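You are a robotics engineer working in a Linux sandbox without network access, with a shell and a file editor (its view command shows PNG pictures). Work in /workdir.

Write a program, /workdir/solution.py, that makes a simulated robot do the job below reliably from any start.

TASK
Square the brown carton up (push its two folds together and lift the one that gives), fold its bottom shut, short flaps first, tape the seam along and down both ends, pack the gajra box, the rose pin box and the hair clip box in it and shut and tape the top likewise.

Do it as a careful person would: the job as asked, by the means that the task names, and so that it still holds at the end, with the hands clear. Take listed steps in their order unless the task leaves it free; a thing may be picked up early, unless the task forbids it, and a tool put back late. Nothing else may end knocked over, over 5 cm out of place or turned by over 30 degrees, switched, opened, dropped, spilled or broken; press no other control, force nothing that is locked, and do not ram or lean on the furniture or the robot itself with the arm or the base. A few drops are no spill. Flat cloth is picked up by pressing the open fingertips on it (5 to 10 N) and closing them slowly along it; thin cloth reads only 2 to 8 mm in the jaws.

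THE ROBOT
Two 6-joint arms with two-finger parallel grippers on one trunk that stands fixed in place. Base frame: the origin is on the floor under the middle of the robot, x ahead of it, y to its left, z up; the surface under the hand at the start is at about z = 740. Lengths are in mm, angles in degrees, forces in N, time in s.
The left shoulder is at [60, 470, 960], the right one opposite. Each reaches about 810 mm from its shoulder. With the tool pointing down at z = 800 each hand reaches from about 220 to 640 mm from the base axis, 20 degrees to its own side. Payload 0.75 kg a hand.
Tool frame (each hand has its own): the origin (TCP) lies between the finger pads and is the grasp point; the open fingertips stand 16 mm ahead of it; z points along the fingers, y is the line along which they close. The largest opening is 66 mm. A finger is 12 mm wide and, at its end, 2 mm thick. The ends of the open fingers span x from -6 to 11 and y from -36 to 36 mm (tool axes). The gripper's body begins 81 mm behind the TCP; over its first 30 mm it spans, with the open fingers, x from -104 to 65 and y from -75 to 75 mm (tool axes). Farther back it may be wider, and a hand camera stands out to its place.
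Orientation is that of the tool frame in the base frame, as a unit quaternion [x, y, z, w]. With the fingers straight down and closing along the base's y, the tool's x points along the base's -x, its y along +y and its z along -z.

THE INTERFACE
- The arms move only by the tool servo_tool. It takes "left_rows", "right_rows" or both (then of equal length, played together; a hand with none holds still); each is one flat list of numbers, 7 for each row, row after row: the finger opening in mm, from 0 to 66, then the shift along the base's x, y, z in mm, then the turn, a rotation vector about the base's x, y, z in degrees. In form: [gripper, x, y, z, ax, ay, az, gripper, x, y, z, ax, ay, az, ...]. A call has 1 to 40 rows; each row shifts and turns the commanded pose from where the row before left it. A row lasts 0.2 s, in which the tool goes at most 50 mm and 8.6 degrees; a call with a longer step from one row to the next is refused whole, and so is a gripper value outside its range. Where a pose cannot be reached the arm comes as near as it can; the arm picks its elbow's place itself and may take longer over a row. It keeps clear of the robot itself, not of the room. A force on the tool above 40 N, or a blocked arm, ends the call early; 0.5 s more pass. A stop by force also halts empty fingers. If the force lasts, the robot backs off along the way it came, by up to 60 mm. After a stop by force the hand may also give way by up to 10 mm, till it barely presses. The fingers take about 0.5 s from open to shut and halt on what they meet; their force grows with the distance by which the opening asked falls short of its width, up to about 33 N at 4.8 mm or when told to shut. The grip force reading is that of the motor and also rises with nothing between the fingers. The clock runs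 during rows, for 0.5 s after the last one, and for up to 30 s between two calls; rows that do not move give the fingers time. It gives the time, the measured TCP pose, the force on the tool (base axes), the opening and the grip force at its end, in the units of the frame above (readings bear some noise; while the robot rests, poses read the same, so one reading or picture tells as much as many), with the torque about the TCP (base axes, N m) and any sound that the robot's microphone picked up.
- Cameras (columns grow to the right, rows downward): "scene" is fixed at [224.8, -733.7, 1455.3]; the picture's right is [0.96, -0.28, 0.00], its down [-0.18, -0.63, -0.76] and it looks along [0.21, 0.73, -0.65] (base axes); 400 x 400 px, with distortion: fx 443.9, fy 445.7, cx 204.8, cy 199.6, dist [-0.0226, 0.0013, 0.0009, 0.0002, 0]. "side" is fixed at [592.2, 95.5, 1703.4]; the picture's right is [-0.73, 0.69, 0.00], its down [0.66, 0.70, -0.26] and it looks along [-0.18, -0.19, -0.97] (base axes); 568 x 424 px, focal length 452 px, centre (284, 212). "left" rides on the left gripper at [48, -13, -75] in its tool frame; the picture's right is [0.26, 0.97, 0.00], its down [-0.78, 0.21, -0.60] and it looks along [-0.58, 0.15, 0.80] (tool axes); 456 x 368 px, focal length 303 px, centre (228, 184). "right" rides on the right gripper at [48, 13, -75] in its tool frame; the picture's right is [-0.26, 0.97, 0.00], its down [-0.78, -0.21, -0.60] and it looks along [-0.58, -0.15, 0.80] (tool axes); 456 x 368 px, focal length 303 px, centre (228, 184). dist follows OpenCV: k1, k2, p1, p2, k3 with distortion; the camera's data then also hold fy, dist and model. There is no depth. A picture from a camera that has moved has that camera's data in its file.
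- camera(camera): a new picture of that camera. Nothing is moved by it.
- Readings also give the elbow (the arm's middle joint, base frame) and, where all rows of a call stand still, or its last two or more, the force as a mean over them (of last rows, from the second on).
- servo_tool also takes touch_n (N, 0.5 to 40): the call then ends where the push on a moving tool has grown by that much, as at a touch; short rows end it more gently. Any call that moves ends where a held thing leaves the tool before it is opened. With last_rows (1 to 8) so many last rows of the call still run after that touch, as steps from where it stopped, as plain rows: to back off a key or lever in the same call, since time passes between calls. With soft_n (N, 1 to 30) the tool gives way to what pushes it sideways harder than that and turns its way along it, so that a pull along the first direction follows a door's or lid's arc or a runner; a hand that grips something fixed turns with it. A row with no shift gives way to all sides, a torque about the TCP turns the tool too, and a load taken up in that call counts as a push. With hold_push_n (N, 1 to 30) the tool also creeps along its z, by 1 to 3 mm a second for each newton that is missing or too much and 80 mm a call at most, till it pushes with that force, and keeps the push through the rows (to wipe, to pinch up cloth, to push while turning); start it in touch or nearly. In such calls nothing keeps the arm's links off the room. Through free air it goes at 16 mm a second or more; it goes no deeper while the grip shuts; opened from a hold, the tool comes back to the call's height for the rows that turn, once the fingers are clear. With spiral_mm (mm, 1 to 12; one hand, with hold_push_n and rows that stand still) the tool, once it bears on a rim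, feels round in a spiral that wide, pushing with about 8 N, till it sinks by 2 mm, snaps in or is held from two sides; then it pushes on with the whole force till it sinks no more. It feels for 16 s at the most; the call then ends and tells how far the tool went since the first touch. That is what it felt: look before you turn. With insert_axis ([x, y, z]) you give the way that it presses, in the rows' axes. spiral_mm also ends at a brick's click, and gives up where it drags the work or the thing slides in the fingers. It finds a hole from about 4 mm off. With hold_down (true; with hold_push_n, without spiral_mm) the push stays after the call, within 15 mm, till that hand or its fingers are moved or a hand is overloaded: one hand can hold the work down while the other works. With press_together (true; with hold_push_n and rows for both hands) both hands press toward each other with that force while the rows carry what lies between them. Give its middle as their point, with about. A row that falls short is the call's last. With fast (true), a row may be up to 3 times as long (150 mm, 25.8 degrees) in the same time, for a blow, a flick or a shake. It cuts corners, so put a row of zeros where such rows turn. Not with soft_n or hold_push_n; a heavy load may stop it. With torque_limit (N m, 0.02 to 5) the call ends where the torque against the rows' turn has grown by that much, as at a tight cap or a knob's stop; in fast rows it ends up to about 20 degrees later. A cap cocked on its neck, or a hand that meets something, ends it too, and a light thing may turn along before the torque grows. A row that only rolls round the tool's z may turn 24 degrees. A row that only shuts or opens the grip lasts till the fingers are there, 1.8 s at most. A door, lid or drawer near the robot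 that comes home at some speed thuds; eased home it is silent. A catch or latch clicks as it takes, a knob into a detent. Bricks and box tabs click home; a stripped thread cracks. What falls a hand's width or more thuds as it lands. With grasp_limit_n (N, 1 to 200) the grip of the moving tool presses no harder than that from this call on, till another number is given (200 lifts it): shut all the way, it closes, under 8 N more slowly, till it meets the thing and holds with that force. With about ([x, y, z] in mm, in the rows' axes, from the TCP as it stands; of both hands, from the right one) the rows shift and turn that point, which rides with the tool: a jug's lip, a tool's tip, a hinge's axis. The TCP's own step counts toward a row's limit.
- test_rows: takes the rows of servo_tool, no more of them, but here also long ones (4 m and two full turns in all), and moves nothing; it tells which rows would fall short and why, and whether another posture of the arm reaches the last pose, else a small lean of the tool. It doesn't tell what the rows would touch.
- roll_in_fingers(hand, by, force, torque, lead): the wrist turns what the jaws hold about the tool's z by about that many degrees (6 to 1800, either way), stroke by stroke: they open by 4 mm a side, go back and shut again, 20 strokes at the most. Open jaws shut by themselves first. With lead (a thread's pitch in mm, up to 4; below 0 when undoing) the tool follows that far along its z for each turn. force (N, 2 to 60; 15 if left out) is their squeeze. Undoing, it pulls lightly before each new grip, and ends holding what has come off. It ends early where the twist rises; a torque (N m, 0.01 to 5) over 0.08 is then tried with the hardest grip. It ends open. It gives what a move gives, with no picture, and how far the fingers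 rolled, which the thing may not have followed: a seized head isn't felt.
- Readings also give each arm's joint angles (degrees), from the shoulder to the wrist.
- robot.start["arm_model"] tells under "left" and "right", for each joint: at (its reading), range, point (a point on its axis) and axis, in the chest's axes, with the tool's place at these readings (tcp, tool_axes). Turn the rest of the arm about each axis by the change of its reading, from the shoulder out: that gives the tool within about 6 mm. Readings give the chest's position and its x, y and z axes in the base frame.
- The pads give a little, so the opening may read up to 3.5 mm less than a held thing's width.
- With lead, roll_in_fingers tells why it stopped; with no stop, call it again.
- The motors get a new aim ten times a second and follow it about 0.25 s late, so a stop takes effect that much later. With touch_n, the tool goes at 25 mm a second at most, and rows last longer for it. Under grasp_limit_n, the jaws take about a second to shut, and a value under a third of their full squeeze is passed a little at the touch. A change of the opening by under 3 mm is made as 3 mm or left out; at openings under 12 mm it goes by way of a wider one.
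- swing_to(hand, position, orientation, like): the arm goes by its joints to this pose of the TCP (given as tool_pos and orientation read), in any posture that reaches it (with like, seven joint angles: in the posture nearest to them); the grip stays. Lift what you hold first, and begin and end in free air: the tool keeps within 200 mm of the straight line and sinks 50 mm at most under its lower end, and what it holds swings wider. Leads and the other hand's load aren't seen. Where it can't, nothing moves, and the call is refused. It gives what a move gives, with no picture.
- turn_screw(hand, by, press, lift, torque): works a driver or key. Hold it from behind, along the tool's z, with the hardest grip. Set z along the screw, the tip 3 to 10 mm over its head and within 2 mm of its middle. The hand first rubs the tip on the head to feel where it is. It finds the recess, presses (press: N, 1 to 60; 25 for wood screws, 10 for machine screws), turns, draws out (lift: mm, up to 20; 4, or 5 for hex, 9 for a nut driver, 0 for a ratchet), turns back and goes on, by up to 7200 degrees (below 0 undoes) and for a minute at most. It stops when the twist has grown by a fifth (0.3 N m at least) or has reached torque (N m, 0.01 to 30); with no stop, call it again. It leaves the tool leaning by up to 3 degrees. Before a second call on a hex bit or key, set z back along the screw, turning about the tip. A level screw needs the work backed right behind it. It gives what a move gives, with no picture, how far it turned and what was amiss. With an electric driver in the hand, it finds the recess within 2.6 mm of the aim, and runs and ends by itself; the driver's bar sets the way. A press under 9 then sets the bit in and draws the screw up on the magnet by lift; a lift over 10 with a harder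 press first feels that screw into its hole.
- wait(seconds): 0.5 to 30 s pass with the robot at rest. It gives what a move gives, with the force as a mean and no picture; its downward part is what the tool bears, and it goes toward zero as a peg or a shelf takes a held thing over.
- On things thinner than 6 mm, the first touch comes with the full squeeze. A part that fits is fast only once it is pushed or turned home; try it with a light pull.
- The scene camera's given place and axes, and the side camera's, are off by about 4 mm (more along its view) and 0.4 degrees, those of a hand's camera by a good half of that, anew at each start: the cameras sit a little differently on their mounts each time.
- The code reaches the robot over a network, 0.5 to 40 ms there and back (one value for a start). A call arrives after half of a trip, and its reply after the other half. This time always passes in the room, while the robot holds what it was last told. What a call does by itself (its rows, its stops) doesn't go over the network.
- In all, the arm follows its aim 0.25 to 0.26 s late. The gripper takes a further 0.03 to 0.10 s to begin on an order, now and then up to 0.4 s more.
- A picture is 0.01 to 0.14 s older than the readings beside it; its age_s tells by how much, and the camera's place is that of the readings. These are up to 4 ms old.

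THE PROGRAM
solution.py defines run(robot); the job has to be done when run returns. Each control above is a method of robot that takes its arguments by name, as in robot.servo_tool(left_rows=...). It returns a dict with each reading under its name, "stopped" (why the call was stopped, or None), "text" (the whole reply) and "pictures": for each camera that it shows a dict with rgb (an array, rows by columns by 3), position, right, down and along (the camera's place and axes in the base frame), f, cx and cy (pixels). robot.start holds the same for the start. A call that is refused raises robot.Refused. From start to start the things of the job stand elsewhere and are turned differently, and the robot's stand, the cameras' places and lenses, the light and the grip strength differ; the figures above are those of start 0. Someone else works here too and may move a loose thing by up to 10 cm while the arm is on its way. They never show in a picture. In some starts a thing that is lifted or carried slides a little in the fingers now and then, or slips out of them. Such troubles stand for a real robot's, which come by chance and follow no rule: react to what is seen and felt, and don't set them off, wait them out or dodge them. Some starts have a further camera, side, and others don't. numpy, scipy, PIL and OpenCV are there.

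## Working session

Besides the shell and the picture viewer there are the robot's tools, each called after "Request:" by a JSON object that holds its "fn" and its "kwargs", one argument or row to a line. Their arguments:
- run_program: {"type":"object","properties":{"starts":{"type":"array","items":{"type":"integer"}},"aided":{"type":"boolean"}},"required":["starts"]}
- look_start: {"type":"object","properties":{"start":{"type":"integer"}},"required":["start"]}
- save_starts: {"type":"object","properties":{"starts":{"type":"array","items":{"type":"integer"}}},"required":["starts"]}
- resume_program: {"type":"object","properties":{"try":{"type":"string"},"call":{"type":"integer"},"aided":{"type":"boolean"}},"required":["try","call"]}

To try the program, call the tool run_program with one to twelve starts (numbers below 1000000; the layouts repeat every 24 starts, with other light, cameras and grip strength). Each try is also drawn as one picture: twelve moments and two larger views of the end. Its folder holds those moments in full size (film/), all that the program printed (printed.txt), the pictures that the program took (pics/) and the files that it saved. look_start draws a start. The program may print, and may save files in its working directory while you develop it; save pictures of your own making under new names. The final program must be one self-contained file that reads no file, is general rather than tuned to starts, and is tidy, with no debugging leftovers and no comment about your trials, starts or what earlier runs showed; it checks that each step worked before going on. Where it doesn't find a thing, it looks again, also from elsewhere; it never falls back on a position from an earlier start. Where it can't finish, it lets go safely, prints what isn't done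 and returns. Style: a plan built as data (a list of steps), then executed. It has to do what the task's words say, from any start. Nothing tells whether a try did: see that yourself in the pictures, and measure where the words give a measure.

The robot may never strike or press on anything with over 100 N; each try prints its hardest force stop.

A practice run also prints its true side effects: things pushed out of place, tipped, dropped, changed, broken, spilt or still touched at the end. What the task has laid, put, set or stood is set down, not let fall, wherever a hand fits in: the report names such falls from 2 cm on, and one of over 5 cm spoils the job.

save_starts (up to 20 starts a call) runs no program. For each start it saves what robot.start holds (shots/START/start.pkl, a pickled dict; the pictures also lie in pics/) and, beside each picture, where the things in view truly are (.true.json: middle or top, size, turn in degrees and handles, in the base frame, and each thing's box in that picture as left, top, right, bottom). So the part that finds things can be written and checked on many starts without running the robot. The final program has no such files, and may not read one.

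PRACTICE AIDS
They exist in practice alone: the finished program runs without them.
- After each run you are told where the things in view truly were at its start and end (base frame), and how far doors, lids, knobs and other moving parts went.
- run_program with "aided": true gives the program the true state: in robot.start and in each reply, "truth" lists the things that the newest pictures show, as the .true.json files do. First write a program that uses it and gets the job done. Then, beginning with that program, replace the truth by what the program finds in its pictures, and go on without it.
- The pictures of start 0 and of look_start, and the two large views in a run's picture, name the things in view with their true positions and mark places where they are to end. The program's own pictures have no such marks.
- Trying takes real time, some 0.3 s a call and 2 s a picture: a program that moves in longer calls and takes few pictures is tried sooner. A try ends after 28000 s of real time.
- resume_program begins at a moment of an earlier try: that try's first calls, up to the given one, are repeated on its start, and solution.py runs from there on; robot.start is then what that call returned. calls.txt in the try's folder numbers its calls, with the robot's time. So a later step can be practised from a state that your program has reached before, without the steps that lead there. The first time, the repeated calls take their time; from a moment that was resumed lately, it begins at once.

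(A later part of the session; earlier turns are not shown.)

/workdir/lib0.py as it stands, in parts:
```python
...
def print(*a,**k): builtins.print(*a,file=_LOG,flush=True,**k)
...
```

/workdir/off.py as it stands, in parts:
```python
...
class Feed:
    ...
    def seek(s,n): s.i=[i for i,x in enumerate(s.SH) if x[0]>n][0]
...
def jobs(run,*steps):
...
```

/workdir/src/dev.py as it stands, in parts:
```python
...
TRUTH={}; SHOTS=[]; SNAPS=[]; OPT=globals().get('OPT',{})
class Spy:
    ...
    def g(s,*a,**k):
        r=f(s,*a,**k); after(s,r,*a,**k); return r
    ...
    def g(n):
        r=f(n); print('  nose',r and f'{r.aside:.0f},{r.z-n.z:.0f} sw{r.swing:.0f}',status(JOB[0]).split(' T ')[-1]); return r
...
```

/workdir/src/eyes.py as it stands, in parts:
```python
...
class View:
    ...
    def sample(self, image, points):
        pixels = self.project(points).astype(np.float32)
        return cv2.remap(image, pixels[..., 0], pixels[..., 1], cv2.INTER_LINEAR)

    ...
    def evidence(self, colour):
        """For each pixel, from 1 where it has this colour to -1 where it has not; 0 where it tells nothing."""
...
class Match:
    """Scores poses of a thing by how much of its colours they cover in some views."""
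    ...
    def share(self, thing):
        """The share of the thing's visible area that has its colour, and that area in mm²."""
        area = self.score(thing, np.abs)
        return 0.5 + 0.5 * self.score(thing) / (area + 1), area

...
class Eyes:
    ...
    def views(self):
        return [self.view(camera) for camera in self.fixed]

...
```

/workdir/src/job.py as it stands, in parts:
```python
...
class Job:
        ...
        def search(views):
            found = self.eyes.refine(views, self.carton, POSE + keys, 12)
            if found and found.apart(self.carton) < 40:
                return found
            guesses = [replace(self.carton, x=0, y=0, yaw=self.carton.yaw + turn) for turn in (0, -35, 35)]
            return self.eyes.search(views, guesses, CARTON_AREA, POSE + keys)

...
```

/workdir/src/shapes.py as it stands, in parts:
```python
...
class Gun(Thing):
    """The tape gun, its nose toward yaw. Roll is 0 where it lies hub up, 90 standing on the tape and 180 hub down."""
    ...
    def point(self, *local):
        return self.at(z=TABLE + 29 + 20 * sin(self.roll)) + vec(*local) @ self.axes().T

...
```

```bash
cd /workdir && cat src/dev.py; cat off.py | head -60
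```

```text
import pickle, builtins, traceback, time, json
np.set_printoptions(precision=0,suppress=True,linewidth=200)
_LOG=open('log.txt','a')
def print(*a,**k): builtins.print(*a,file=_LOG,flush=True,**k)
TRUTH={}; SHOTS=[]; SNAPS=[]; OPT=globals().get('OPT',{})
class Spy:
    def __init__(s,robot): s.r=robot; s.start=robot.start; s.Refused=robot.Refused; s.last=robot.start; s.n=OPT.get('call',0); s.take(robot.start)
    def take(s,r):
        for t in r.get('truth',[]): TRUTH[t['name']]=t; t['n']=s.n
        if 'left_tool_pos' in r: s.last=r
        for k in r:
            if 'out of reach' in k: print('   SHORT',k[:5],r[k][:130])
        if r.get('heard') and (OPT.get('verbose') or set(r['heard'].split(', '))!={'rip'}): print('   HEARD',r['heard'].replace(', ',' '))
        if r.get('stopped'): print('   STOPPED',r['stopped'][:110])
        return r
    def __getattr__(s,name):
        if name.startswith('__'): raise AttributeError(name)
        def f(**kw):
            s.n+=1; r=s.take(getattr(s.r,name)(**kw))
            if name=='camera': SHOTS.append((s.n,kw['camera'],{k:v for k,v in s.last.items() if k not in('text','pictures','arm_model','truth')},dict(TRUTH)))
            return r
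        return f
def true_carton(like):
    T=TRUTH
    if 'brown carton left wall' not in T or 'brown carton back wall' not in T: return None
    L,B=T['brown carton left wall'],T['brown carton back wall']; e=vec(*B['centre'])-vec(*B['pivot']); k=vec(*L['axis']); a=L['now']
    pl=vec(*L['pivot']); pb=vec(*B['pivot']); e=unit(e); c=2*vec(*L['centre'])-pl; s=unit(vec(*L['centre'])-pl)
    F=T.get('brown carton'); m=(vec(*F['centre'])+vec(*B['centre']))/2 if F and F.get('n')==B.get('n') else vec(*B['centre'])+(vec(*L['centre'])-pl)*np.sign((vec(*L['centre'])-pb)@(vec(*L['centre'])-pl))
    yaw=like.yaw+wrap(azimuth(e)-like.yaw,180); out=replace(like,x=m[0],y=m[1],yaw=yaw,shear=a if like.stance!='upright' else 180-a); out.z=m[2]; out.tilt=np.degrees(np.arccos(abs(k[2])))
    if like.stance!='lying':
        for n in('front','back','left','right'):
            f=T.get(f"brown carton {n} {'top' if like.stance=='upright' else 'bottom'} flap")
            if f: d=vec(*f['pivot'])-m; setattr(out,SIDES[int(round((azimuth(d)-yaw)/90))%4],f['now'])
    return out
def cs(c): return f"{c.x:.0f},{c.y:.0f},{c.yaw:.0f} sh{c.shear:.0f}"+(f" f{c.near:.0f},{c.right:.0f},{c.far:.0f},{c.left:.0f}" if c.stance!='lying' else '')
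def truegun(R):
    from scipy.optimize import least_squares
    g=TRUTH['red tape gun']; cc=vec(*g['centre']); d=cc-vec(*g['handles'][0]); G0=R@HALF_TURN@DOWN
    G=rmat(least_squares(lambda w:np.r_[rmat(w)@G0@vec(93.7,17.8,0)-d,(np.degrees(np.arccos((rmat(w)@G0)[2,2]))-g['tilt'])*1.5,.3*w@G0[:,0]],vec(0,0,0)).x)@G0
    return cc+G@vec(141.5,-50.5,0),G,G0
def status(job):
    rig=job.rig; o=f"[{rig.reading['time_s']:.0f}|{rig.robot.n}]"
    for h in HANDS:
        p,R=rig.pose(h)
        if h in job.rests and np.linalg.norm(p-job.rests[h].tip)<30: continue
        if h not in OPT.get('hands',HANDS): continue
        o+=f" {h[0].upper()}{p.round().astype(int)} e{(p-rig.goal[h].tip).round().astype(int)} F{rig.force(h).round().astype(int)} g{rig.width(h):.0f}"+(f" lag{lag:.0f}" if (lag:=np.linalg.norm(rig.sent[h][0]-p+R[:,2]*TIP))>25 else '')
    c=job.carton and true_carton(job.carton)
    if c: o+=' T '+cs(c)+(f' tilt{c.tilt:.0f}' if 1.5<c.tilt<88.5 else '')
    g=TRUTH.get('red tape gun')
    if g and g['tilt']>25 and job.carton:
        r,G,G0=truegun(rig.pose('right')[1]); r=r-c.at(z=c.hinge('left')[0][2]+CARD); t=az(c.yaw)
        o+=f" roller{vec(r@t,r@az(c.yaw-90),r[2])} lean{np.degrees(np.arctan2(-G[:,0]@t,-G[2,0])):.0f} sw{np.degrees(np.arcsin(G[:,0]@np.cross(t,Z))):.0f} tw{np.degrees(np.arcsin(G[:,2]@t)):.0f} rel{rvec(G.T@G0)} in{(rig.pose('right')[0]-truegun(rig.pose('right')[1])[0])@G}"
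    return o.replace('[ ','[').replace('  ',' ').replace('  ',' ')
def wrap_method(cls,name,after):
    f=getattr(cls,name)
    def g(s,*a,**k):
        r=f(s,*a,**k); after(s,r,*a,**k); return r
    setattr(cls,name,g)
def _fc(s,r,*a,**k):
    c=true_carton(r)
    if c and (OPT.get('all') or r.apart(c)>8 or abs(r.shear-c.shear)>6 or max(abs(r.left-c.left),abs(r.right-c.right))>15): print(f"  carton {cs(r)} err {r.x-c.x:.0f},{r.y-c.y:.0f},{r.yaw-c.yaw:.0f} T {cs(c)}")
def _th(name,r,tag):
    t=TRUTH.get(name)
    if t and r and not OPT.get('all') and np.hypot(r.x-t['centre'][0],r.y-t['centre'][1])+abs(wrap(r.yaw-t['yaw'],180))<7: return
    if t and r: print(f"  {tag} {name[:5]} {r.x:.0f},{r.y:.0f},{r.yaw:.0f} err {r.x-t['centre'][0]:.0f},{r.y-t['centre'][1]:.0f},{wrap(r.yaw-t['yaw'],180):.0f}")
    else: print(' ',tag,name,r and (round(r.x),round(r.y),round(r.yaw)))
wrap_method(Job,'find_carton',_fc)
wrap_method(Job,'find_flaps',_fc)
wrap_method(Job,'find_stance',lambda s,r:_fc(s,s.carton))
def _hm(s,thing):
    match=Match(s.views(),thing,100); share,area=match.share(thing); d=match.climb(thing,8,2,pull=2).apart(thing)
    if share<.8 or d>6: print(f'  moved? {type(thing).__name__} share {share:.2f} area {area:.0f} d {d:.0f}')
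    return area>1200 and (share<0.5 or d>15)
Eyes.has_moved=_hm
wrap_method(Job,'find_box',lambda s,r,n,*a:_th(n,r,'box'))
wrap_method(Job,'find_gun',lambda s,r,*a:_th('red tape gun',r,'gun'))
wrap_method(Eyes,'close_look',lambda s,r,h,t:_th(getattr(t,'name','red tape gun'),r,'close '+h))
def _cal(s,r):
    print(f"  table {s.front:.0f},{s.edge:.0f} leaflet {s.leaflet.x:.0f},{s.leaflet.y:.0f} carton {cs(s.carton)} T {cs(true_carton(s.carton)) if true_carton(s.carton) else ''}",*[np.array2string(v,precision=1) for v in [*s.rig.zero.values()]])
wrap_method(Job,'take_stock',lambda s,r,v:_cal(s,r))
JOB=[]; NT=[]; STEP=[0]
for _n in('roll_top','roll_wall'): wrap_method(Job,_n,lambda s,r,*a,n=_n:print(' ',n,a[0],round(a[-1]),'rips',r,f'g{s.rig.width("right"):.0f}'))
_sa=Eyes.sight_along
def _sight(s,c):
    f=_sa(s,c)
    def g(n):
        r=f(n); print('  nose',r and f'{r.aside:.0f},{r.z-n.z:.0f} sw{r.swing:.0f}',status(JOB[0]).split(' T ')[-1]); return r
    return g
Eyes.sight_along=_sight
def _mv(s,r,**k):
    if (OPT.get('verbose') or STEP[-1] in OPT.get('vs',())) and not k.get('free'):
        if OPT.get('verbose',0)>1: s.robot.camera(camera=OPT.get('cam','side'))
        print('  ',status(JOB[0]))
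wrap_method(Rig,'move',_mv)
_move=Rig.move
def _checked(s,**kw):
    for h in HANDS:
        if h in kw and not kw.get('free'):
            ws=kw[h] if isinstance(kw[h],list) else [kw[h]]; mg=margin(h,[s.goal[h]]+ws,s.q[h])
            if mg<0: print('   margin',h,ws[-1].tip.round(),s.q[h].round(),'->',joints(h,ws[-1].tip,ws[-1].R,s.q[h]).round(),round(mg))
    return _move(s,**kw)
Rig.move=_checked
def flat(o):
    if isinstance(o,(Job,Rig,Eyes,Way,Block,Thing)): return ('@',type(o).__name__,{k:flat(v) for k,v in o.__dict__.items() if k not in('robot','reading','first') and not(k=='rig' and isinstance(o,Eyes))})
    if isinstance(o,dict): return {k:flat(v) for k,v in o.items()}
    if isinstance(o,(list,tuple)): return [flat(v) for v in o]
    return o
def unflat(o):
    if isinstance(o,tuple) and len(o)==3 and isinstance(o[0],str) and o[0]=='@':
        x=object.__new__(globals()[o[1]]); x.__dict__.update({k:unflat(v) for k,v in o[2].items()}); return x
    if isinstance(o,dict): return {k:unflat(v) for k,v in o.items()}
    if isinstance(o,list): return [unflat(v) for v in o]
    return o
def upgrade(job):
    e=job.eyes
    if 'doubt' in e.__dict__:
        e.brown={k:v['carton'] for k,v in e.__dict__.pop('doubt').items()}; e.decoys=np.zeros((0,4,3))
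        if job.leaflet: e.set_decoys([],job.leaflet.faces(),[quad(vec(job.front+x,job.edge-y,TABLE),X*50,Y*50) for x,y in product(range(50,600,100),(860,960,1060))])
def run(robot):
    import zlib
    if OPT.get('states'): OPT.update(OPT['states'][min(OPT['states'],key=lambda t:abs(t-robot.start['time_s']))])
    spy=Spy(robot); job=Job(spy); first=OPT.get('first',0); t0=time.time()
    if 'state' in OPT:
        st,T=pickle.loads(zlib.decompress(OPT['state'])); old=unflat(st); TRUTH.update(T)
        for k in('rig','eyes'): getattr(job,k).__dict__.update(old.__dict__.pop(k).__dict__)
        job.__dict__.update(old.__dict__); upgrade(job)
    JOB.append(job); i=-1; LAST=OPT.get('last',first+OPT.get('n',99)-1)
    class Done(Exception): pass
    def snap(i): SNAPS.append((i,spy.last['time_s'],spy.n,zlib.compress(pickle.dumps((flat(job),TRUTH)))))
    skip=[first]
    def logged(i,action):
        def f(job,*a):
            if i<skip[0]: return
            skip[0]=0; snap(i); STEP.append(i)
            if i>LAST: raise Done
            print(f'== {i} {action.__name__} {" ".join(str(x)[:5] for x in a)} {status(job)}')
            try: action(job,*a)
            except (Trouble,spy.Refused) as e:
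                tb=traceback.extract_tb(e.__traceback__); print('!! TROUBLE',[f'{t.name}:{t.lineno}' for t in tb][1:][-4:])
                spy.camera(camera=job.eyes.fixed[-1]); print('  ',status(job))
                NT.append(i)
                if OPT.get('plain') or len(NT)>=OPT.get('cap',4) or NT.count(i)>=OPT.get('cap1',3): raise RuntimeError(str(e))
                raise
        return f
    try:
        for name,steps in PLAN:
            mine=[]
            for action,*a in steps: i+=1; mine.append((logged(i,action),*a))
            if not execute(job,name,mine): print('!! GAVE UP',name); break
        else: snap(i+1); print('== END',status(job))
    except Done: print('== PAUSE',status(job))
    except Exception as e:
        tb=traceback.extract_tb(e.__traceback__); print('!! FAILED',repr(e),[f'{t.name}:{t.lineno}' for t in tb][-5:])
        for c in job.eyes.fixed: spy.camera(camera=c)
        print(status(job))
    print(f'real {time.time()-t0:.0f}s')
    pickle.dump((SNAPS,SHOTS),open('data.pkl','wb'))
"""offline replay of a run's pictures: jobs(run,step) yields (job, feed)"""
import pickle,sys,glob,json,zlib,os,builtins
from PIL import Image
exec(''.join(open(f'/workdir/src/{f}.py').read() for f in('head','core','shapes','eyes','moves','job','main')))
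_d=open('/workdir/src/dev.py').read(); TRUTH={}
exec(_d[_d.index('def true_carton'):_d.index('def status')]); exec(_d[_d.index('def flat'):_d.index('def run(')])
np.set_printoptions(precision=0,suppress=True,linewidth=200)
class Feed:
    Refused=KeyError
    def __init__(s,d):
        s.SN,s.SH=pickle.load(open(d+'/data.pkl','rb')); fs=sorted((f for f in glob.glob(d+'/pics/*.png')),key=lambda f:int(os.path.basename(f).split('_')[0]))
        cams=[c for _,c,_,_ in s.SH]; names=[f.split('_')[-1][:-4] for f in fs]
        k=[i for i in range(len(fs)) if names[i:i+len(cams)]==cams][-1]; s.fs=fs[k:k+len(cams)]; s.i=0
    def seek(s,n): s.i=[i for i,x in enumerate(s.SH) if x[0]>n][0]
    def camera(s,camera):
        while s.SH[s.i][1]!=camera: s.i+=1
        s.n,_,r,T=s.SH[s.i]; f=s.file=s.fs[s.i]; s.i+=1; s.job.rig.reading=r; TRUTH.clear(); TRUTH.update(T)
        p=json.load(open(f[:-3]+'json')); p['rgb']=np.array(Image.open(f).convert('RGB')); return {'pictures':{camera:p}}
def jobs(run,*steps):
    for d in sorted(glob.glob(f'/workdir/runs/{run}'+'*'*('start' not in run)),key=lambda d:(d.split('_start')[0],int(d.split('start')[1]))):
        feed=Feed(d)
        for j,(i,t,n,st) in enumerate(feed.SN):
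            if i in steps:
                job=unflat(pickle.loads(zlib.decompress(st))[0]); job.eyes.rig=job.rig; upgrade(job); job.rig.robot=feed; feed.job=job
                feed.end=feed.SN[j+1][2] if j+1<len(feed.SN) else 1e9
                try: feed.seek(n)
                except IndexError: continue
                yield f"{d.split('/')[-1].replace('start','')}/{i}",job,feed
```

```bash
cd /workdir && cat src/shapes.py src/eyes.py
```

```text
# ---------------------------------------------------------------- the things

BOXES = {"gajra box": vec(125, 52, 36), "hair clip box": vec(85, 50, 34), "rose pin box": vec(105, 45, 30)}
CARD = 3.5
LENGTH, WIDTH, FLAP = 200.0, 140.0, 70.0
GUN_WEIGHT, ROLLER = Z * 3.3, 12.0
SIDES, SHORT = ("near", "right", "far", "left"), ("near", "far")
SIGNS = np.array([(1, 1), (1, -1), (-1, -1), (-1, 1)])


def quad(middle, a, b):
    return middle + SIGNS[:, :1] * a + SIGNS[:, 1:] * b


class Block:
    """A solid cuboid."""

    def __init__(self, centre, R, size):
        self.centre, self.R, self.half = np.asarray(centre, float), R, np.asarray(size, float) / 2

    def distance(self, points):
        beyond = np.abs((points - self.centre) @ self.R) - self.half
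        return np.linalg.norm(np.maximum(beyond, 0), axis=-1) + np.minimum(beyond.max(axis=-1), 0)

    def faces(self):
        a = (self.R * self.half).T
        return np.array([quad(self.centre + s * a[i], a[i - 1], a[i - 2]) for i in range(3) for s in (1, -1)])


@dataclass
class Thing:
    """Something whose middle is at x, y and whose long side has the azimuth yaw."""
    x: float
    y: float
    yaw: float

    def at(self, along=0, across=0, z=TABLE):
        return vec(self.x, self.y, z) + az(self.yaw) * along + az(self.yaw + 90) * across

    def block(self, along, across, low, size):
        return Block(self.at(along, across, low + size[2] / 2), rot(Z, self.yaw), size)

    def faces(self):
        return np.concatenate([block.faces() for block in self.blocks()])

    def colour(self):
        return {Gun: "red", Nose: "tape", Carton: "carton"}.get(type(self)) or self.name

    def patches(self, eye):
        """Its colours with their faces, as seen from a place; each hides the later ones."""
        return [(self.colour(), self.faces())]

    def corners(self):
        return self.faces().reshape(-1, 3)

    def apart(self, other):
        """Roughly how far, in mm, this pose is from another."""
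        return np.hypot(self.x - other.x, self.y - other.y) + abs(wrap(self.yaw - other.yaw, 180))


@dataclass
class Box(Thing):
    name: str
    size: np.ndarray
    foot: float = TABLE

    def blocks(self):
        return [self.block(0, 0, self.foot, self.size)]


@dataclass
class Gun(Thing):
    """The tape gun, its nose toward yaw. Roll is 0 where it lies hub up, 90 standing on the tape and 180 hub down."""
    roll: int = 0

    def axes(self):
        return rot(Z, self.yaw) @ rot(Y, {0: 0, 90: -21, 180: -4}[self.roll]) @ rot(X, -self.roll)

    def point(self, *local):
        return self.at(z=TABLE + 29 + 20 * sin(self.roll)) + vec(*local) @ self.axes().T

    def apart(self, other):
        return np.hypot(self.x - other.x, self.y - other.y) + abs(wrap(self.yaw - other.yaw)) + abs(self.roll - other.roll)

    def blocks(self):
        parts = (((-89, -18, 0), (128, 22, 36)), ((35, 8.5, 0), (104, 104, 58)), ((115, -35, 0), (76, 56, 56)))
        return [Block(self.point(*centre), self.axes(), size) for centre, size in parts]

    def patches(self, eye):
        side = np.sign((eye - self.point(0, 0, 0)) @ self.axes()[:, 2])
        ring, axle = np.array([az(a) for a in range(0, 390, 30)]), vec(35, 8.5, 2)
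        disc = np.array([[ring[0], *ring[i:i + 3]] for i in range(0, 12, 2)])
        band = np.array([[a + Z, b + Z, b - Z, a - Z] for a, b in zip(ring, ring[1:])])
        hub, roll = axle + disc * 38 + Z * 25 * side, axle + np.r_[band, disc + Z * side] * (54, 54, 24)
        plate = [(None, self.point([(-45, -40, -27), (-45, 8, -27), (55, 28, -27), (155, -58, -27)]))]
        return plate * int(side < 0) + [("red", np.r_[self.blocks()[0].faces(), self.point(*hub)]), ("tape", self.point(*roll))]


@dataclass
class Nose(Thing):
    """The taped nose of the hanging gun. It travels toward yaw and the handle leans that way. The roller lies aside
    to the left of x, y, z, and the nose is swung to the left."""
    z: float
    lean: float
    aside: float = 0.0
    swing: float = 0.0

    def axes(self):
        return gun_axes(az(self.yaw), self.lean) @ rot(Y, -self.swing)

    def faces(self):
        rim = np.array([vec(-100, 5, 0)] + [az(a) * 12.5 for a in range(-85, 96, 30)] + [vec(-100, 15, 0)])
        band = np.array([[a + Z * 24, b + Z * 24, b - Z * 24, a - Z * 24] for a, b in zip(rim, rim[1:])])
        return self.at(0, self.aside, self.z) + band @ self.axes().T


class Leaflet(Thing):
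    """The leaning sheet, given by the middle of its foot, with yaw pointing to its back."""

    def axes(self):
        return rot(Z, self.yaw) @ rot(Y, 36)

    def blocks(self):
        return [Block(self.at() + self.axes() @ vec(60, 0, 164), self.axes(), (120, 420, 328))]

    @staticmethod
    def is_blank(across, up):
        """Whether the sheet shows bare paper at these places, and none of its eight drawings."""
        drawn = (np.abs(np.abs(np.abs(across) - 102) - 51) < 40) & (np.abs(np.abs(up - 126) - 62) < 32)
        return (np.abs(across) < 210) & (up > 0) & ~drawn


@dataclass
class Carton(Thing):
    """The carton: lying, standing bottom up on its top flaps, or upright. Shear is the angle between its walls.
    Standing, its yaw points to the robot, and the last four tell how far the upper flaps are folded in."""
    stance: str = "lying"
    shear: float = 2.0
    near: float = 0.0
    right: float = 0.0
    far: float = 0.0
    left: float = 0.0

    def is_open(self):
        return self.stance != "lying" or self.shear > 35

    def frame(self):
        """Its middle, and the directions of the long walls, the short walls and the tube."""
        e = az(self.yaw)
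        if self.stance == "lying":
            n, z = Z, TABLE + CARD + WIDTH / 2 * sin(self.shear)
        else:
            n, z = np.cross(Z, e), TABLE + (116 if self.stance == "bottom up" else 52.5)
        return vec(self.x, self.y, z), e, e * cos(self.shear) + n * sin(self.shear), np.cross(e, n)

    def hinge(self, side, end=1):
        """The middle of a flap's crease and the outward normal of its wall."""
        middle, e, s, k = self.frame()
        sign = 1 if side in ("near", "right") else -1
        if side in SHORT:
            return middle + e * sign * LENGTH / 2 + k * end * 42, np.cross(s, k) * sign
        return middle + s * sign * WIDTH / 2 + k * end * 45.5, np.cross(k, e) * sign

    def top(self):
        """The height of the shut long flaps."""
        return self.hinge("left")[0][2] + CARD

    def faces(self):
        k, faces = self.frame()[3], []
        for side in SIDES:
            (upper, out), lower = self.hinge(side), self.hinge(side, -1)[0]
            along = np.cross(k, out) * (WIDTH if side in SHORT else LENGTH) / 2
            faces.append(quad((upper + lower) / 2 + out * CARD, along * 1.03, (upper - lower) / 2))
            for end, crease, angle in ((1, upper, getattr(self, side)), (-1, lower, 90 * (self.stance == "upright"))):
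                up, face = k * end * cos(angle) - out * sin(angle), out * cos(angle) + k * end * sin(angle)
                faces.append(quad(crease + up * FLAP / 2 + face * CARD * 0.7, along, up * FLAP / 2))
        return np.array(faces)

    def corners(self):
        if self.shear > 5:
            return super().corners()
        profile = ((-170, 0), (30, 0), (170, 5), (170, 12), (-30, 12), (-170, 7))
        return np.array([self.at(along, across, TABLE + z) for along, z in profile for across in (-116, 116)])

    def blocks(self):
        R = rot(Z, self.yaw)
        corners = self.corners() @ R
        low, high = corners.min(axis=0), corners.max(axis=0)
        return [Block(R @ (low + high) / 2, R, high - low)]


def hand_points(opening):
    """Points on the outside of a gripper, from the fingertips in the tool's axes."""
    points = [(x, side * (opening / 2 + 2 + 0.31 * d), -d) for d in (0, 15, 30, 48, 65)
              for x in (-6 - 0.34 * d, 0, 6 + 0.43 * d) for side in (1, -1)]
    points += [(x, y, -d) for d in (88, 111) for x in (-33, 0, 33) for y in (-75, -38, 0, 38, 75)]
    points += [(65, y, -d) for d in (81, 111) for y in (-25, 0, 25)]
    points += [(x, y, -d) for d in (111, 151) for x in (-55, -108) for y in (-22, 22)]
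    points += [(x, y, -d) for d in (165, 216) for x, y in 28 * SIGNS]
    return np.array(points)


def arm_blocks(hand, q):
    """A gripper's fingers, body and cameras, its wrist and its forearm."""
    tip, R, places, axes = chain(hand, q)
    parts = (((3, 0, -45), (50, 60, 70)), ((0, 0, -100), (66, 150, 26)), ((50, 0, -96), (32, 50, 32)),
             ((-80, 0, -131), (56, 46, 42)), ((0, 0, -175), (60, 60, 130)))
    along = unit(places[3] - places[2])
    return [Block(tip + R @ centre, R, size) for centre, size in parts] + [
        Block((places[2] + places[3]) / 2, tool(along, axes[4]), (60, 70, FOREARM + 40))]

# ---------------------------------------------------------------- seeing

# hue of (log R/G, log G/B), how far it may stray either way, and the least saturation
COLOURS = {"carton": (56, 15, 0.22), "gajra box": (-25, 17, 0.2), "hair clip box": (84, 13, 0.35),
           "rose pin box": (152, 30, 0.16), "red": (5, 13, 0.5), "tape": (56, 16, 0.5)}
POSE = ("x", "y", "yaw")
PLATE = np.array([quad(vec(x, y, 830), X * 60, Y * 100) for x in (112, -8) for y in range(-600, 601, 200)])


class View:
    """A picture with its camera."""

    def __init__(self, camera, picture, q=None):
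        self.camera, self.lens, self.q = camera, picture, q
        self.place(np.zeros(6))
        self.log = np.log(cv2.GaussianBlur(picture["rgb"].astype(np.float32), (0, 0), 0.6) + 6)
        self.clear = np.ones(self.log.shape[:2], np.float32)
        self.white, self.doubt = np.zeros(3, np.float32), {}

    def place(self, mount, zero=None):
        """Corrects the camera's pose by a shift and a turn on its mount, and by its arm's zero errors."""
        axes = vec(*(self.lens[key] for key in ("right", "down", "along")))
        self.origin, self.axes = self.lens["position"] + mount[:3] @ axes, rmat(mount[3:]) @ axes
        if zero is not None:
            (read, A), (true, B) = (chain(self.camera, q)[:2] for q in (self.q, self.q + zero))
            self.origin, self.axes = true + B @ A.T @ (self.origin - read), self.axes @ A @ B.T

    def project(self, points):
        p = (points - self.origin) @ self.axes.T
        p = p[..., :2] / np.maximum(p[..., 2:], 8)
        r2 = np.minimum((p**2).sum(axis=-1, keepdims=True), 1)
        p = p * (1 + self.lens.get("dist", [0])[0] * r2)
        return p * (self.lens["f"], self.lens.get("fy", self.lens["f"])) + (self.lens["cx"] - 0.5, self.lens["cy"] - 0.5)

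    def sample(self, image, points):
        pixels = self.project(points).astype(np.float32)
        return cv2.remap(image, pixels[..., 0], pixels[..., 1], cv2.INTER_LINEAR)

    def outline(self, faces, corner=(0, 0), shape=None, zoom=1):
        """The mask of these faces in the picture, or in an enlarged window of it."""
        mask = np.zeros(shape or self.clear.shape, np.uint8)
        for face in np.rint(((self.project(faces) - corner + 0.5) * zoom - 0.5) * 16).astype(np.int32):
            cv2.fillConvexPoly(mask, face, 1, shift=4)
        return mask

    def hide(self, points, radius):
        """Leaves out what balls round these points cover."""
        for pixel, depth in zip(self.project(points), (points - self.origin) @ self.axes[2]):
            if depth > radius:
                cv2.circle(self.clear, tuple(pixel.astype(int).tolist()), int(self.lens["f"] * radius / depth + 1), 0, -1)

    def hide_arm(self, hand, q, opening):
        tip, R, places, _ = chain(hand, q)
        for a, b, radius in ((places[0] - Z * 110, places[0], 70), (places[0], places[2], 60),
                             (places[2], places[3], 45), (places[3], tip - R[:, 2] * 110, 42)):
            self.hide(np.linspace(a, b, 10), radius)
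        points = tip + hand_points(opening) @ R.T
        self.hide(points[:30], 12)
        self.hide(points[30:], 24)

    def evidence(self, colour):
        """For each pixel, from 1 where it has this colour to -1 where it has not; 0 where it tells nothing."""
        hue, stray, least = COLOURS[colour]
        r, g, b = np.moveaxis(self.log - self.white, 2, 0)
        along, across = (r - g) * cos(hue) + (g - b) * sin(hue), (g - b) * cos(hue) - (r - g) * sin(hue)
        bright = (self.log - self.white).mean(axis=2) * (colour in BOXES)
        least = least * np.clip(1 - 2 * bright, 0.5, 1)
        match = np.minimum((along - least) / (0.5 * least), (along * sin(stray) + 0.03 - np.abs(across)) / 0.05)
        glare = ((self.log.max(axis=2) > np.log(250)) | (bright > 0.3)) & (match < 0)
        known = self.clear * ~glare * ~self.doubt.get(colour, np.False_)
        return (np.clip(match, -1, 1) * known).astype(np.float32)

    def rim(self, thing, reach):
        """Points on a thing's outline, in its own axes, with the outline's normal and the pixel where its colour ends."""
        corners, evidence = thing.corners(), self.evidence(thing.colour())
        depths, pixels = (corners - self.origin) @ self.axes[2], self.project(corners)
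        if depths.min() < 30:
            return []
        hull, found = cv2.convexHull(pixels.astype(np.float32), returnPoints=False)[:, 0], []
        span = int(reach * self.lens["f"] / depths.mean()) + 5
        for i, j in zip(hull, np.roll(hull, -1)):
            count = min(int(np.linalg.norm(pixels[j] - pixels[i]) / 7), 14)
            for point in np.linspace(corners[i], corners[j], 2 * count + 1)[1::2]:
                normal = unit(pixels[j] - pixels[i])[::-1] * (1, -1)
                line = np.float32(self.project(point) + np.arange(-span, span, 0.25)[:, None] * normal)
                values = cv2.remap(evidence, line[None, :, 0], line[None, :, 1], cv2.INTER_LINEAR)[0]
                drop = np.convolve(values, np.arange(-14, 15).clip(-1, 1) / 28, "valid")
                if drop.max() > 0.7:
                    found.append(((point - thing.at()) @ rot(Z, thing.yaw), normal, line[14 + drop.argmax()]))
        return [np.array(column) for column in zip(*found)]


class Match:
    """Scores poses of a thing by how much of its colours they cover in some views."""

    def __init__(self, views, thing, reach):
        self.windows = []
        for view in views:
            scale = view.lens["f"] / np.linalg.norm(thing.at() - view.origin)
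            pixels, size = view.project(thing.corners()), view.clear.shape[::-1]
            low = np.clip(pixels.min(axis=0) - reach * scale, 0, size).astype(int)
            high = np.clip(pixels.max(axis=0) + reach * scale, 0, size).astype(int)
            if (high - low).min() > 3:
                zoom, part = int(np.clip(350 // (high - low).max(), 1, 4)), np.s_[low[1]:high[1], low[0]:high[0]]
                evidence = {colour: cv2.resize(view.evidence(colour)[part], None, fx=zoom, fy=zoom) / (zoom * scale)**2
                            for colour, _ in thing.patches(view.origin) if colour}
                self.windows.append((view, low, tuple((high - low)[::-1] * zoom), zoom, evidence))

    def score(self, thing, measure=lambda values: values):
        total = 0.0
        for view, *window, evidence in self.windows:
            hidden = 0
            for colour, faces in thing.patches(view.origin):
                mask = view.outline(faces, *window)
                total += float(measure(evidence[colour][mask > hidden]).sum()) if colour else 0
                hidden = hidden | mask
        return total

    def share(self, thing):
        """The share of the thing's visible area that has its colour, and that area in mm²."""
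        area = self.score(thing, np.abs)
        return 0.5 + 0.5 * self.score(thing) / (area + 1), area

    def climb(self, thing, step, least=0.4, keys=POSE, pull=0.1):
        """The best pose nearby; what the views leave open stays as it was."""
        def value(shift):
            moved = replace(thing, **{key: getattr(thing, key) + d for key, d in zip(keys, shift)})
            return self.score(moved) - pull * shift @ shift, moved

        shift = np.zeros(len(keys))
        best, found = value(shift)
        while step >= least:
            before = best
            for move in np.concatenate([np.eye(len(keys)), -np.eye(len(keys))]) * step:
                score, moved = value(shift + move)
                if score > best:
                    best, found, shift = score, moved, shift + move
            step /= 1 if best > before else 2
        return found


def floor_grid(yaw, along, across, z=TABLE):
    return az(yaw) * along[:, None, None] + az(yaw + 90) * across[None, :, None] + Z * z


class Eyes:
    """Finds the things in the cameras' pictures."""

    def __init__(self, rig):
        self.rig = rig
        self.fixed = [name for name in ("side", "scene") if name in rig.robot.start["pictures"]]
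        self.white, self.brown, self.decoys = {}, {}, np.zeros((0, 4, 3))
        self.mount = {name: np.zeros(6) for name in (*HANDS, *self.fixed)}
        self.first = [self.view(hand, rig.robot.start["pictures"].get(hand)) for hand in HANDS]

    def view(self, camera, picture=None):
        picture = picture or self.rig.robot.camera(camera=camera)["pictures"][camera]
        view = View(camera, picture, self.rig.read_angles(camera) if camera in HANDS else None)
        view.place(self.mount[camera], self.rig.zero.get(camera))
        for hand in HANDS:
            if camera != hand:
                view.hide_arm(hand, self.rig.angles(hand), self.rig.width(hand))
        view.clear[view.outline(PLATE) > 0] = 0
        if camera not in self.white:
            grid = floor_grid(0, np.arange(260, 620, 6), np.arange(-520, 160, 6))
            colours = view.sample(view.log, grid)[view.sample(view.clear, grid) > 0.9]
            grey = colours[(np.ptp(colours, axis=1) < 0.3) & (colours.mean(axis=1) > np.log(85))]
            self.white[camera] = np.median(grey, axis=0) if len(grey) > 30 else np.full(3, 5, np.float32)
        view.white = self.white[camera]
        self.distrust(view)
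        if camera in HANDS:
            brightest, grey = view.log.max(axis=2), np.ptp(view.log - view.white, axis=2) < 0.45
            view.clear[brightest < view.log.mean() - np.where(grey, 0.3, 0.8)] = 0
        return view

    def distrust(self, view):
        """Marks where a view shows other things in the colours that are looked for."""
        view.doubt = dict.fromkeys((*BOXES, "tape"), view.outline(self.decoys) > 0)
        view.doubt["carton"] = self.brown.get(view.camera, np.False_)

    def set_decoys(self, views, *faces):
        self.decoys = np.concatenate(faces)
        for view in views:
            self.distrust(view)

    def views(self):
        return [self.view(camera) for camera in self.fixed]

    def find_leaflet(self, views):
        """Finds the pattern of its paper, which is brighter than the table."""
        along, across, up = np.arange(470, 760, 3.0), np.arange(-620, 280, 8.0), np.arange(-30, 296, 12.0)
        blank = np.float32(Leaflet.is_blank(np.arange(-30, 31) * 8, up[:, None]))
        papers = [np.clip(((view.log - view.white).min(axis=2) - 0.14) / 0.08, -1, 1) * view.clear for view in views]
        found = []
        for yaw in range(-12, 13, 2):
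            grid, slope = floor_grid(yaw, along, across), Leaflet(0, 0, yaw).axes()[:, 2]
            score = sum(cv2.matchTemplate(view.sample(paper, grid + slope * height), row[None], cv2.TM_CCORR)
                        for height, row in zip(up, blank - blank.mean()) for view, paper in zip(views, papers))
            i, j = np.unravel_index(score.argmax(), score.shape)
            found.append((score.max(), *grid[i, j + 30, :2], yaw))
        return Leaflet(*max(found)[1:])

    def find_edge(self, views, yaw, along, across, things, faint=0):
        """How far toward yaw the table's top goes or, with only faint edges in sight, how far it can be seen."""
        grid, strength, seen = floor_grid(yaw, along, across), 0, 0
        bare = np.all([block.distance(grid) > 22 for thing in things for block in thing.blocks()], axis=0)
        for view in views:
            layers = np.dstack([view.log, view.clear * (np.ptp(view.log - view.white, axis=2) < 0.35)])
            near, far = (np.mean([view.sample(layers, grid + az(yaw) * d * side) for d in (3, 8, 13)], axis=0)
                         for side in (-1, 1))
            step, known = (far - near)[..., :3], (near[..., 3] > 0.9) & (far[..., 3] > 0.6)
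            step = np.dstack([np.clip(step.mean(axis=2), -0.2, 0.2), 4 * np.clip(np.diff(step, axis=2), -0.05, 0.05)])
            strength = strength + np.linalg.norm(cv2.blur(step * (known & bare)[..., None], (15, 1)), axis=2).sum(axis=1)
            seen = seen + known.mean(axis=1)
        strength = np.maximum(strength - np.median(strength), 0)
        if strength.max() < faint:
            return along[seen >= 0.2 * seen.max()][-1]
        first = np.argmax(strength > 0.7 * strength.max())
        return along[first + np.argmax(strength[first:first + 5])]

    def search(self, views, things, region, keys=POSE):
        """The best of these shapes anywhere in a region of the table, or None."""
        xs, ys = np.arange(*region[0], 6.0), np.arange(*region[1], 6.0)
        size = things[0].corners()
        grid = floor_grid(0, xs, ys, size[:, 2].mean())
        seen = sum(view.sample(np.maximum(view.evidence(things[0].colour()), 0), grid) for view in views)
        seen = cv2.GaussianBlur(seen, (0, 0), size[:, :2].std(axis=0).mean() / 10)
        i, j = np.unravel_index(seen.argmax(), seen.shape)
        starts = [replace(thing, x=xs[i] + thing.x, y=ys[j] + thing.y) for thing in things]
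        match = Match(views, starts[0], 110)
        found = max((match.climb(start, 16, 4, keys, pull=0) for start in starts), key=match.score)
        found = self.refine(views, found, keys)
        for view in views if len(views) > 1 else ():
            found = found or self.search([view], things, region, keys)
        return found

    def refine(self, views, thing, keys=POSE, step=4):
        """The pose near the given one, or None where the thing is not seen there."""
        match = Match(views, thing, 25 + 6 * step)
        found = match.climb(thing, step, keys=keys)
        share, area = match.share(found)
        return found if share > 0.55 and area > 1200 else None

    def find_gun(self, views, rolls):
        """The gun lying hub up and nose ahead or, failing that, any way round and with any of these rolls."""
        for yaws, sides, region, least in (((-20, 20), (0,), (-690, -280), 0.8), (range(0, 360, 30), rolls, (-760, -230), 0.65),
                                           (range(0, 360, 30), rolls, (-230, 300), 0.75)):
            guesses = [Gun(*-Gun(0, 0, yaw, roll).point(*reddest, 0)[:2], yaw, roll)
                       for yaw, roll, reddest in product(yaws, sides, ((35, 8), (-80, -18)))]
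            found = self.search(views, guesses, ((200, 760), region))
            share, area = Match(views, found, 10).share(found) if found else (0, 0)
            if share > least and area > 4000 and min(abs(wrap(found.yaw - yaw)) for yaw in yaws) < 20:
                return found

    def has_moved(self, thing):
        match = Match(self.views(), thing, 100)
        share, area = match.share(thing)
        return area > 1200 and (share < 0.5 or match.climb(thing, 8, 2, pull=2).apart(thing) > 15)

    def out_of_view(self, hand):
        """A resting pose in which the arm hides little of the table."""
        grid, options = floor_grid(0, np.arange(250, 620, 20), np.arange(-600, 250, 20), 780), []
        for waist in (-40, -20, 0, 20):
            q = vec(waist, -22, 112, 0, 90, 0)
            views = [View(camera, self.rig.robot.start["pictures"][camera]) for camera in self.fixed]
            for view in views:
                view.hide_arm(hand, q, 66)
            options.append((sum(view.sample(view.clear, grid).mean() for view in views) - abs(waist - 10) / 4000, waist, q))
        return Way(*chain(hand, max(options)[2])[:2], 66)

    def calibrate(self, views, things):
        """Finds the errors of the arms' joints and of the cameras' mounts from outlines seen from many sides.
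        The things' poses, and how far blur moves each one's outline, are found along with them."""
        spread = np.concatenate([(1.3, 0.7, 0.7, 3.5, 2.5, 3)] * 2 + [(1.5, 1.5, 2, 0.2, 0.2, 0.2)] * 2
                                + [(3, 3, 5, 0.3, 0.3, 0.3)] * len(self.fixed) + [(12, 12, 5, 1)] * len(things))

        def arrange(x):
            zeros, mounts, shifts = np.split(x, (12, len(x) - 4 * len(things)))
            zeros, mounts = dict(zip(HANDS, zeros.reshape(-1, 6))), dict(zip(self.mount, mounts.reshape(-1, 6)))
            for view in views:
                view.place(mounts[view.camera], zeros.get(view.camera))
            return zeros, mounts, [(replace(thing, x=thing.x + dx, y=thing.y + dy, yaw=thing.yaw + turn), blur)
                                   for thing, (dx, dy, turn, blur) in zip(things, shifts.reshape(-1, 4))]

        def misses(x, rims):
            frames, parts = [(thing.at(), rot(Z, -thing.yaw), blur) for thing, blur in arrange(x)[2]], [4 * x / spread]
            for view, i, points, normals, pixels in rims:
                origin, axes, blur = frames[i]
                parts.append(np.sum((view.project(origin + points @ axes) - pixels) * normals, axis=1) + blur)
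            return np.concatenate(parts)

        def loss(z):
            """Outlying points count less; the expected spread counts in full."""
            soft = np.where(np.arange(len(z)) < len(spread), 0, z) + 1
            return np.array([2 * z / (1 + soft**0.5), soft**-0.5, np.where(soft > 1, -0.5 * soft**-1.5, 0)])

        x = np.zeros(len(spread))
        for reach in (45, 20, 10, 5):
            rims = [(view, i, *rim) for i, (thing, _) in enumerate(arrange(x)[2]) for view in views
                    if (rim := view.rim(thing, reach))]
            x = least_squares(misses, x, args=(rims,), loss=loss, f_scale=reach / 4, x_scale=spread, max_nfev=8).x
        zeros, self.mount, _ = arrange(x)
        for hand in HANDS:
            self.rig.set_zero(hand, zeros[hand])

    def learn_background(self, views, carton):
        """Notes what else has the carton's colour."""
        for view in views:
            brown = np.uint8(view.evidence("carton") > 0)
            brown[cv2.dilate(view.outline(carton.faces()), np.ones((9, 9))) > 0] = 0
            self.brown[view.camera] = cv2.dilate(brown, np.ones((3, 3))) > 0

    def close_look(self, hand, thing):
        """Where a thing is as the hand's own camera sees it; None if it is no longer there."""
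        seen = self.refine([self.view(hand)], thing)
        return seen if seen and seen.apart(thing) < 25 else None

    def sight_along(self, carton):
        """Finds the dark line of the seam in the camera of the left hand, which holds the carton's near end.
        Returns a function that finds the gun's nose in that camera, measured from the seam."""
        empty = self.view("left")
        empty.doubt = {}
        dark = np.clip(cv2.morphologyEx(empty.log.mean(axis=2), cv2.MORPH_BLACKHAT, np.ones((11, 11))), 0.04, 0.3)
        asides = np.array(list(product(np.arange(-20, 20.1, 0.5), repeat=2)))
        ends = vec(carton.at(95, 0, carton.top()), carton.at(-70, 0, carton.top())) + asides[..., None] * az(carton.yaw + 90)
        score = empty.sample(dark, np.linspace(ends[:, 0], ends[:, 1], 60, axis=1)).mean(axis=1)
        far = asides[np.argmax(score - np.abs(asides).sum(axis=1) / 400), 1]
        doubt = cv2.dilate(np.uint8(empty.evidence("tape") > 0), np.ones((5, 5))) > 0

        def find(nose):
            view = self.view("left")
            change = view.log - empty.log
            sheen = (np.abs(change - np.median(change, axis=(0, 1))).max(axis=2) > 0.3) & (view.evidence("tape") < 0)
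            view.origin, view.doubt = view.origin - az(carton.yaw + 90) * far, {"tape": doubt | sheen}
            match = Match([view], nose, 130)
            found = max((match.climb(replace(nose, aside=aside, swing=aside / 3.3), 8, keys=("aside", "z", "swing"))
                         for aside in range(-75, 76, 25)), key=match.score)
            share, area = match.share(found)
            return found if share > 0.7 and area > 500 else None
        return find
```

```bash
cd /workdir && ls runs/115_start36/pics | tail -42 | tr '\n' ' '; cat t34.py | head -30; cat mont.py | head -20
```

```text
264_scene.json 264_scene.png 266_left.json 266_left.png 268_right.json 268_right.png 269_side.json 269_side.png 270_scene.json 270_scene.png 272_left.json 272_left.png 274_right.json 274_right.png 275_side.json 275_side.png 276_scene.json 276_scene.png 284_side.json 284_side.png 285_scene.json 285_scene.png 287_left.json 287_left.png 289_right.json 289_right.png 290_side.json 290_side.png 291_scene.json 291_scene.png 293_left.json 293_left.png 295_right.json 295_right.png 296_side.json 296_side.png 297_scene.json 297_scene.png 305_side.json 305_side.png 306_scene.json 306_scene.png exec(open('t32.py').read())
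rows=[]
for d in sys.argv[1:]:
    if d[0]=='s': job,v,T=shot(d)
    else: tag,job,feed=next(jobs(d,0)); v=job.eyes.views(); T=TRUTH
    t=T.get('carton leaflet'); foot=vec(*t['centre'][:2],TABLE)-az(t['yaw']+90)*95; L=Leaflet(*foot[:2],t['yaw']+90); ims=[]
    for w in v:
        e=w.evidence('paper'); im=np.dstack([np.uint8(127+127*e)]*3); l=job.eyes.find_leaflet([w]); m=Match([w],L,250); print(d,w.camera,round(m.score(m.climb(L,4))),round(m.score(l)))
        for x,col in((L,(0,255,0)),(l,(255,0,0))):
            c,_=cv2.findContours(w.outline(x.patches(0)[1][1]),0,1); cv2.drawContours(im,c,-1,col,2)
        ims+=[cv2.resize(i,(400,320)) for i in(w.lens['rgb'],im)]
    rows.append(np.hstack(ims))
cv2.imwrite('m.png',np.vstack(rows)[...,::-1])
#!/usr/bin/env python3
"""mont.py out cols scale files..."""
import sys,cv2,numpy as np,os
out,cols,sc=sys.argv[1],int(sys.argv[2]),float(sys.argv[3])
ims=[]
for f in sys.argv[4:]:
    im=cv2.imread(f)
    im=cv2.resize(im,None,fx=sc,fy=sc,interpolation=cv2.INTER_CUBIC if sc>1 else cv2.INTER_AREA)
    cv2.putText(im,os.path.basename(f)[:-4],(4,16),0,0.55,(0,255,255),2)
    ims.append(im)
H=max(i.shape[0] for i in ims);W=max(i.shape[1] for i in ims)
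rows=(len(ims)+cols-1)//cols
M=np.zeros((rows*H,cols*W,3),np.uint8)
for k,i in enumerate(ims):
    M[k//cols*H:k//cols*H+i.shape[0],k%cols*W:k%cols*W+i.shape[1]]=i
cv2.imwrite(out,M)
```

```bash
cd /workdir && P=runs/115_start36/pics; python3 mont.py m.png 2 1.3 $P/305_side.png $P/306_scene.png
```

```text
(no output)
```

View /workdir/m.png

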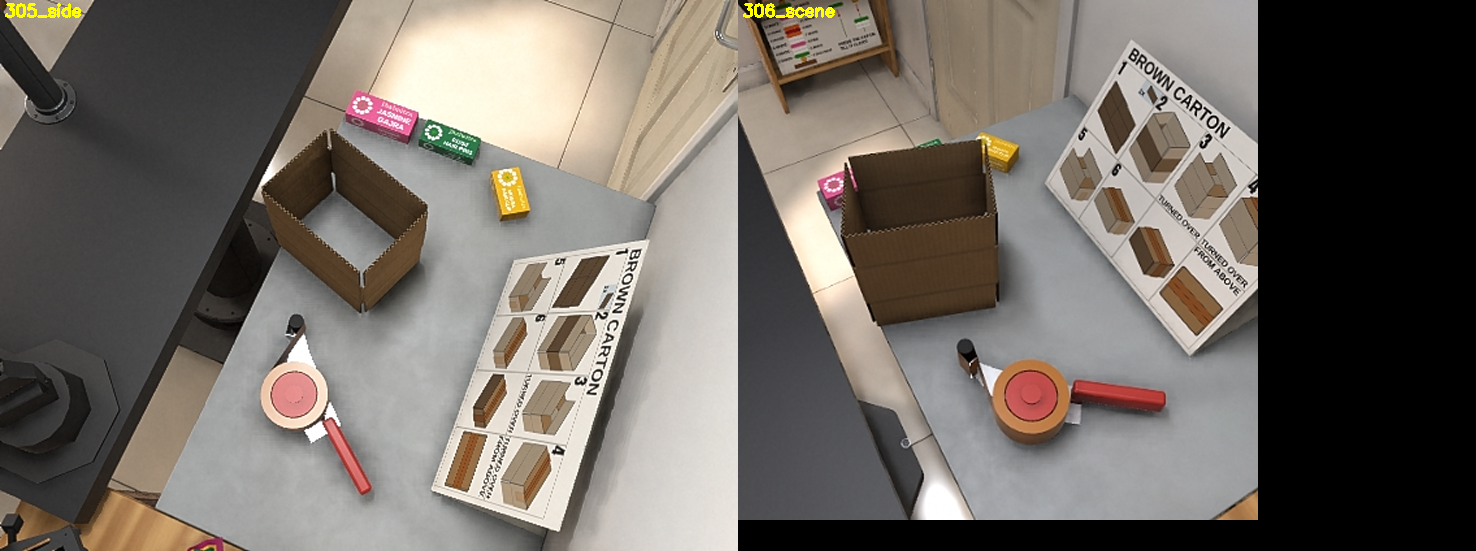

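```bash
cd /workdir && cat > t35.py <<'E'
exec(open('off.py').read())
tag,job,feed=next(jobs('115_start36',8))
feed.seek(270); v=job.eyes.views(); e=job.eyes; T=TRUTH['red tape gun']; g=Gun(*T['centre'][:2],T['yaw']); print(g)
print([Match([w],g,10).share(g) for w in v], Match(v,g,10).share(g))
for yaws, sides, region, least in (((-20, 20), (0,), (-690, -280), 0.8), (range(0, 360, 30), (0,90,180), (-760, -230), 0.65)):
    guesses = [Gun(*-Gun(0, 0, yaw, roll).point(*reddest, 0)[:2], yaw, roll) for yaw, roll, reddest in product(yaws, sides, ((35, 8), (-80, -18)))]
    for vs in (v,v[:1],v[1:]):
        found = e.search(vs, guesses, ((200, 760), region)); print(found, found and Match(vs, found, 10).share(found))
ims=[np.hstack([cv2.resize(np.uint8(127+127*w.evidence(c)),(500,400)) for w in v]) for c in('red','tape')]
cv2.imwrite('m.png',np.vstack(ims))
w=v[0]
for p in (g.point(35,8,27),g.point(35,54,27),g.point(-90,-18,18)):
    l=w.sample(w.log,p[None,None])[0,0]; print(np.exp(l)-6, np.array2string(l-w.white,precision=2))
E
python3 t35.py
```

```text
Gun(x=428.0, y=-312.0, yaw=143.0, roll=0)
[(0.24252555204806608, 6303.208727561154), (0.8021502687361824, 13755.333511531968)] (0.6262893826407623, 20058.542239093123)
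None None
None None
None None
Gun(x=np.float64(425.8108891324554), y=np.float64(-312.5717967697245), yaw=np.float64(142.0), roll=0) (0.6494644708172616, 19858.522567822172)
None None
Gun(x=np.float64(426.8108891324554), y=np.float64(-312.0717967697245), yaw=np.float64(143.0), roll=0) (0.8102638285129552, 13693.316079485445)
[232. 145. 143.] [ 0.29 -0.17 -0.18]
[243. 206. 182.] [0.33 0.17 0.06]
[224. 123. 120.] [ 0.26 -0.33 -0.34]
```

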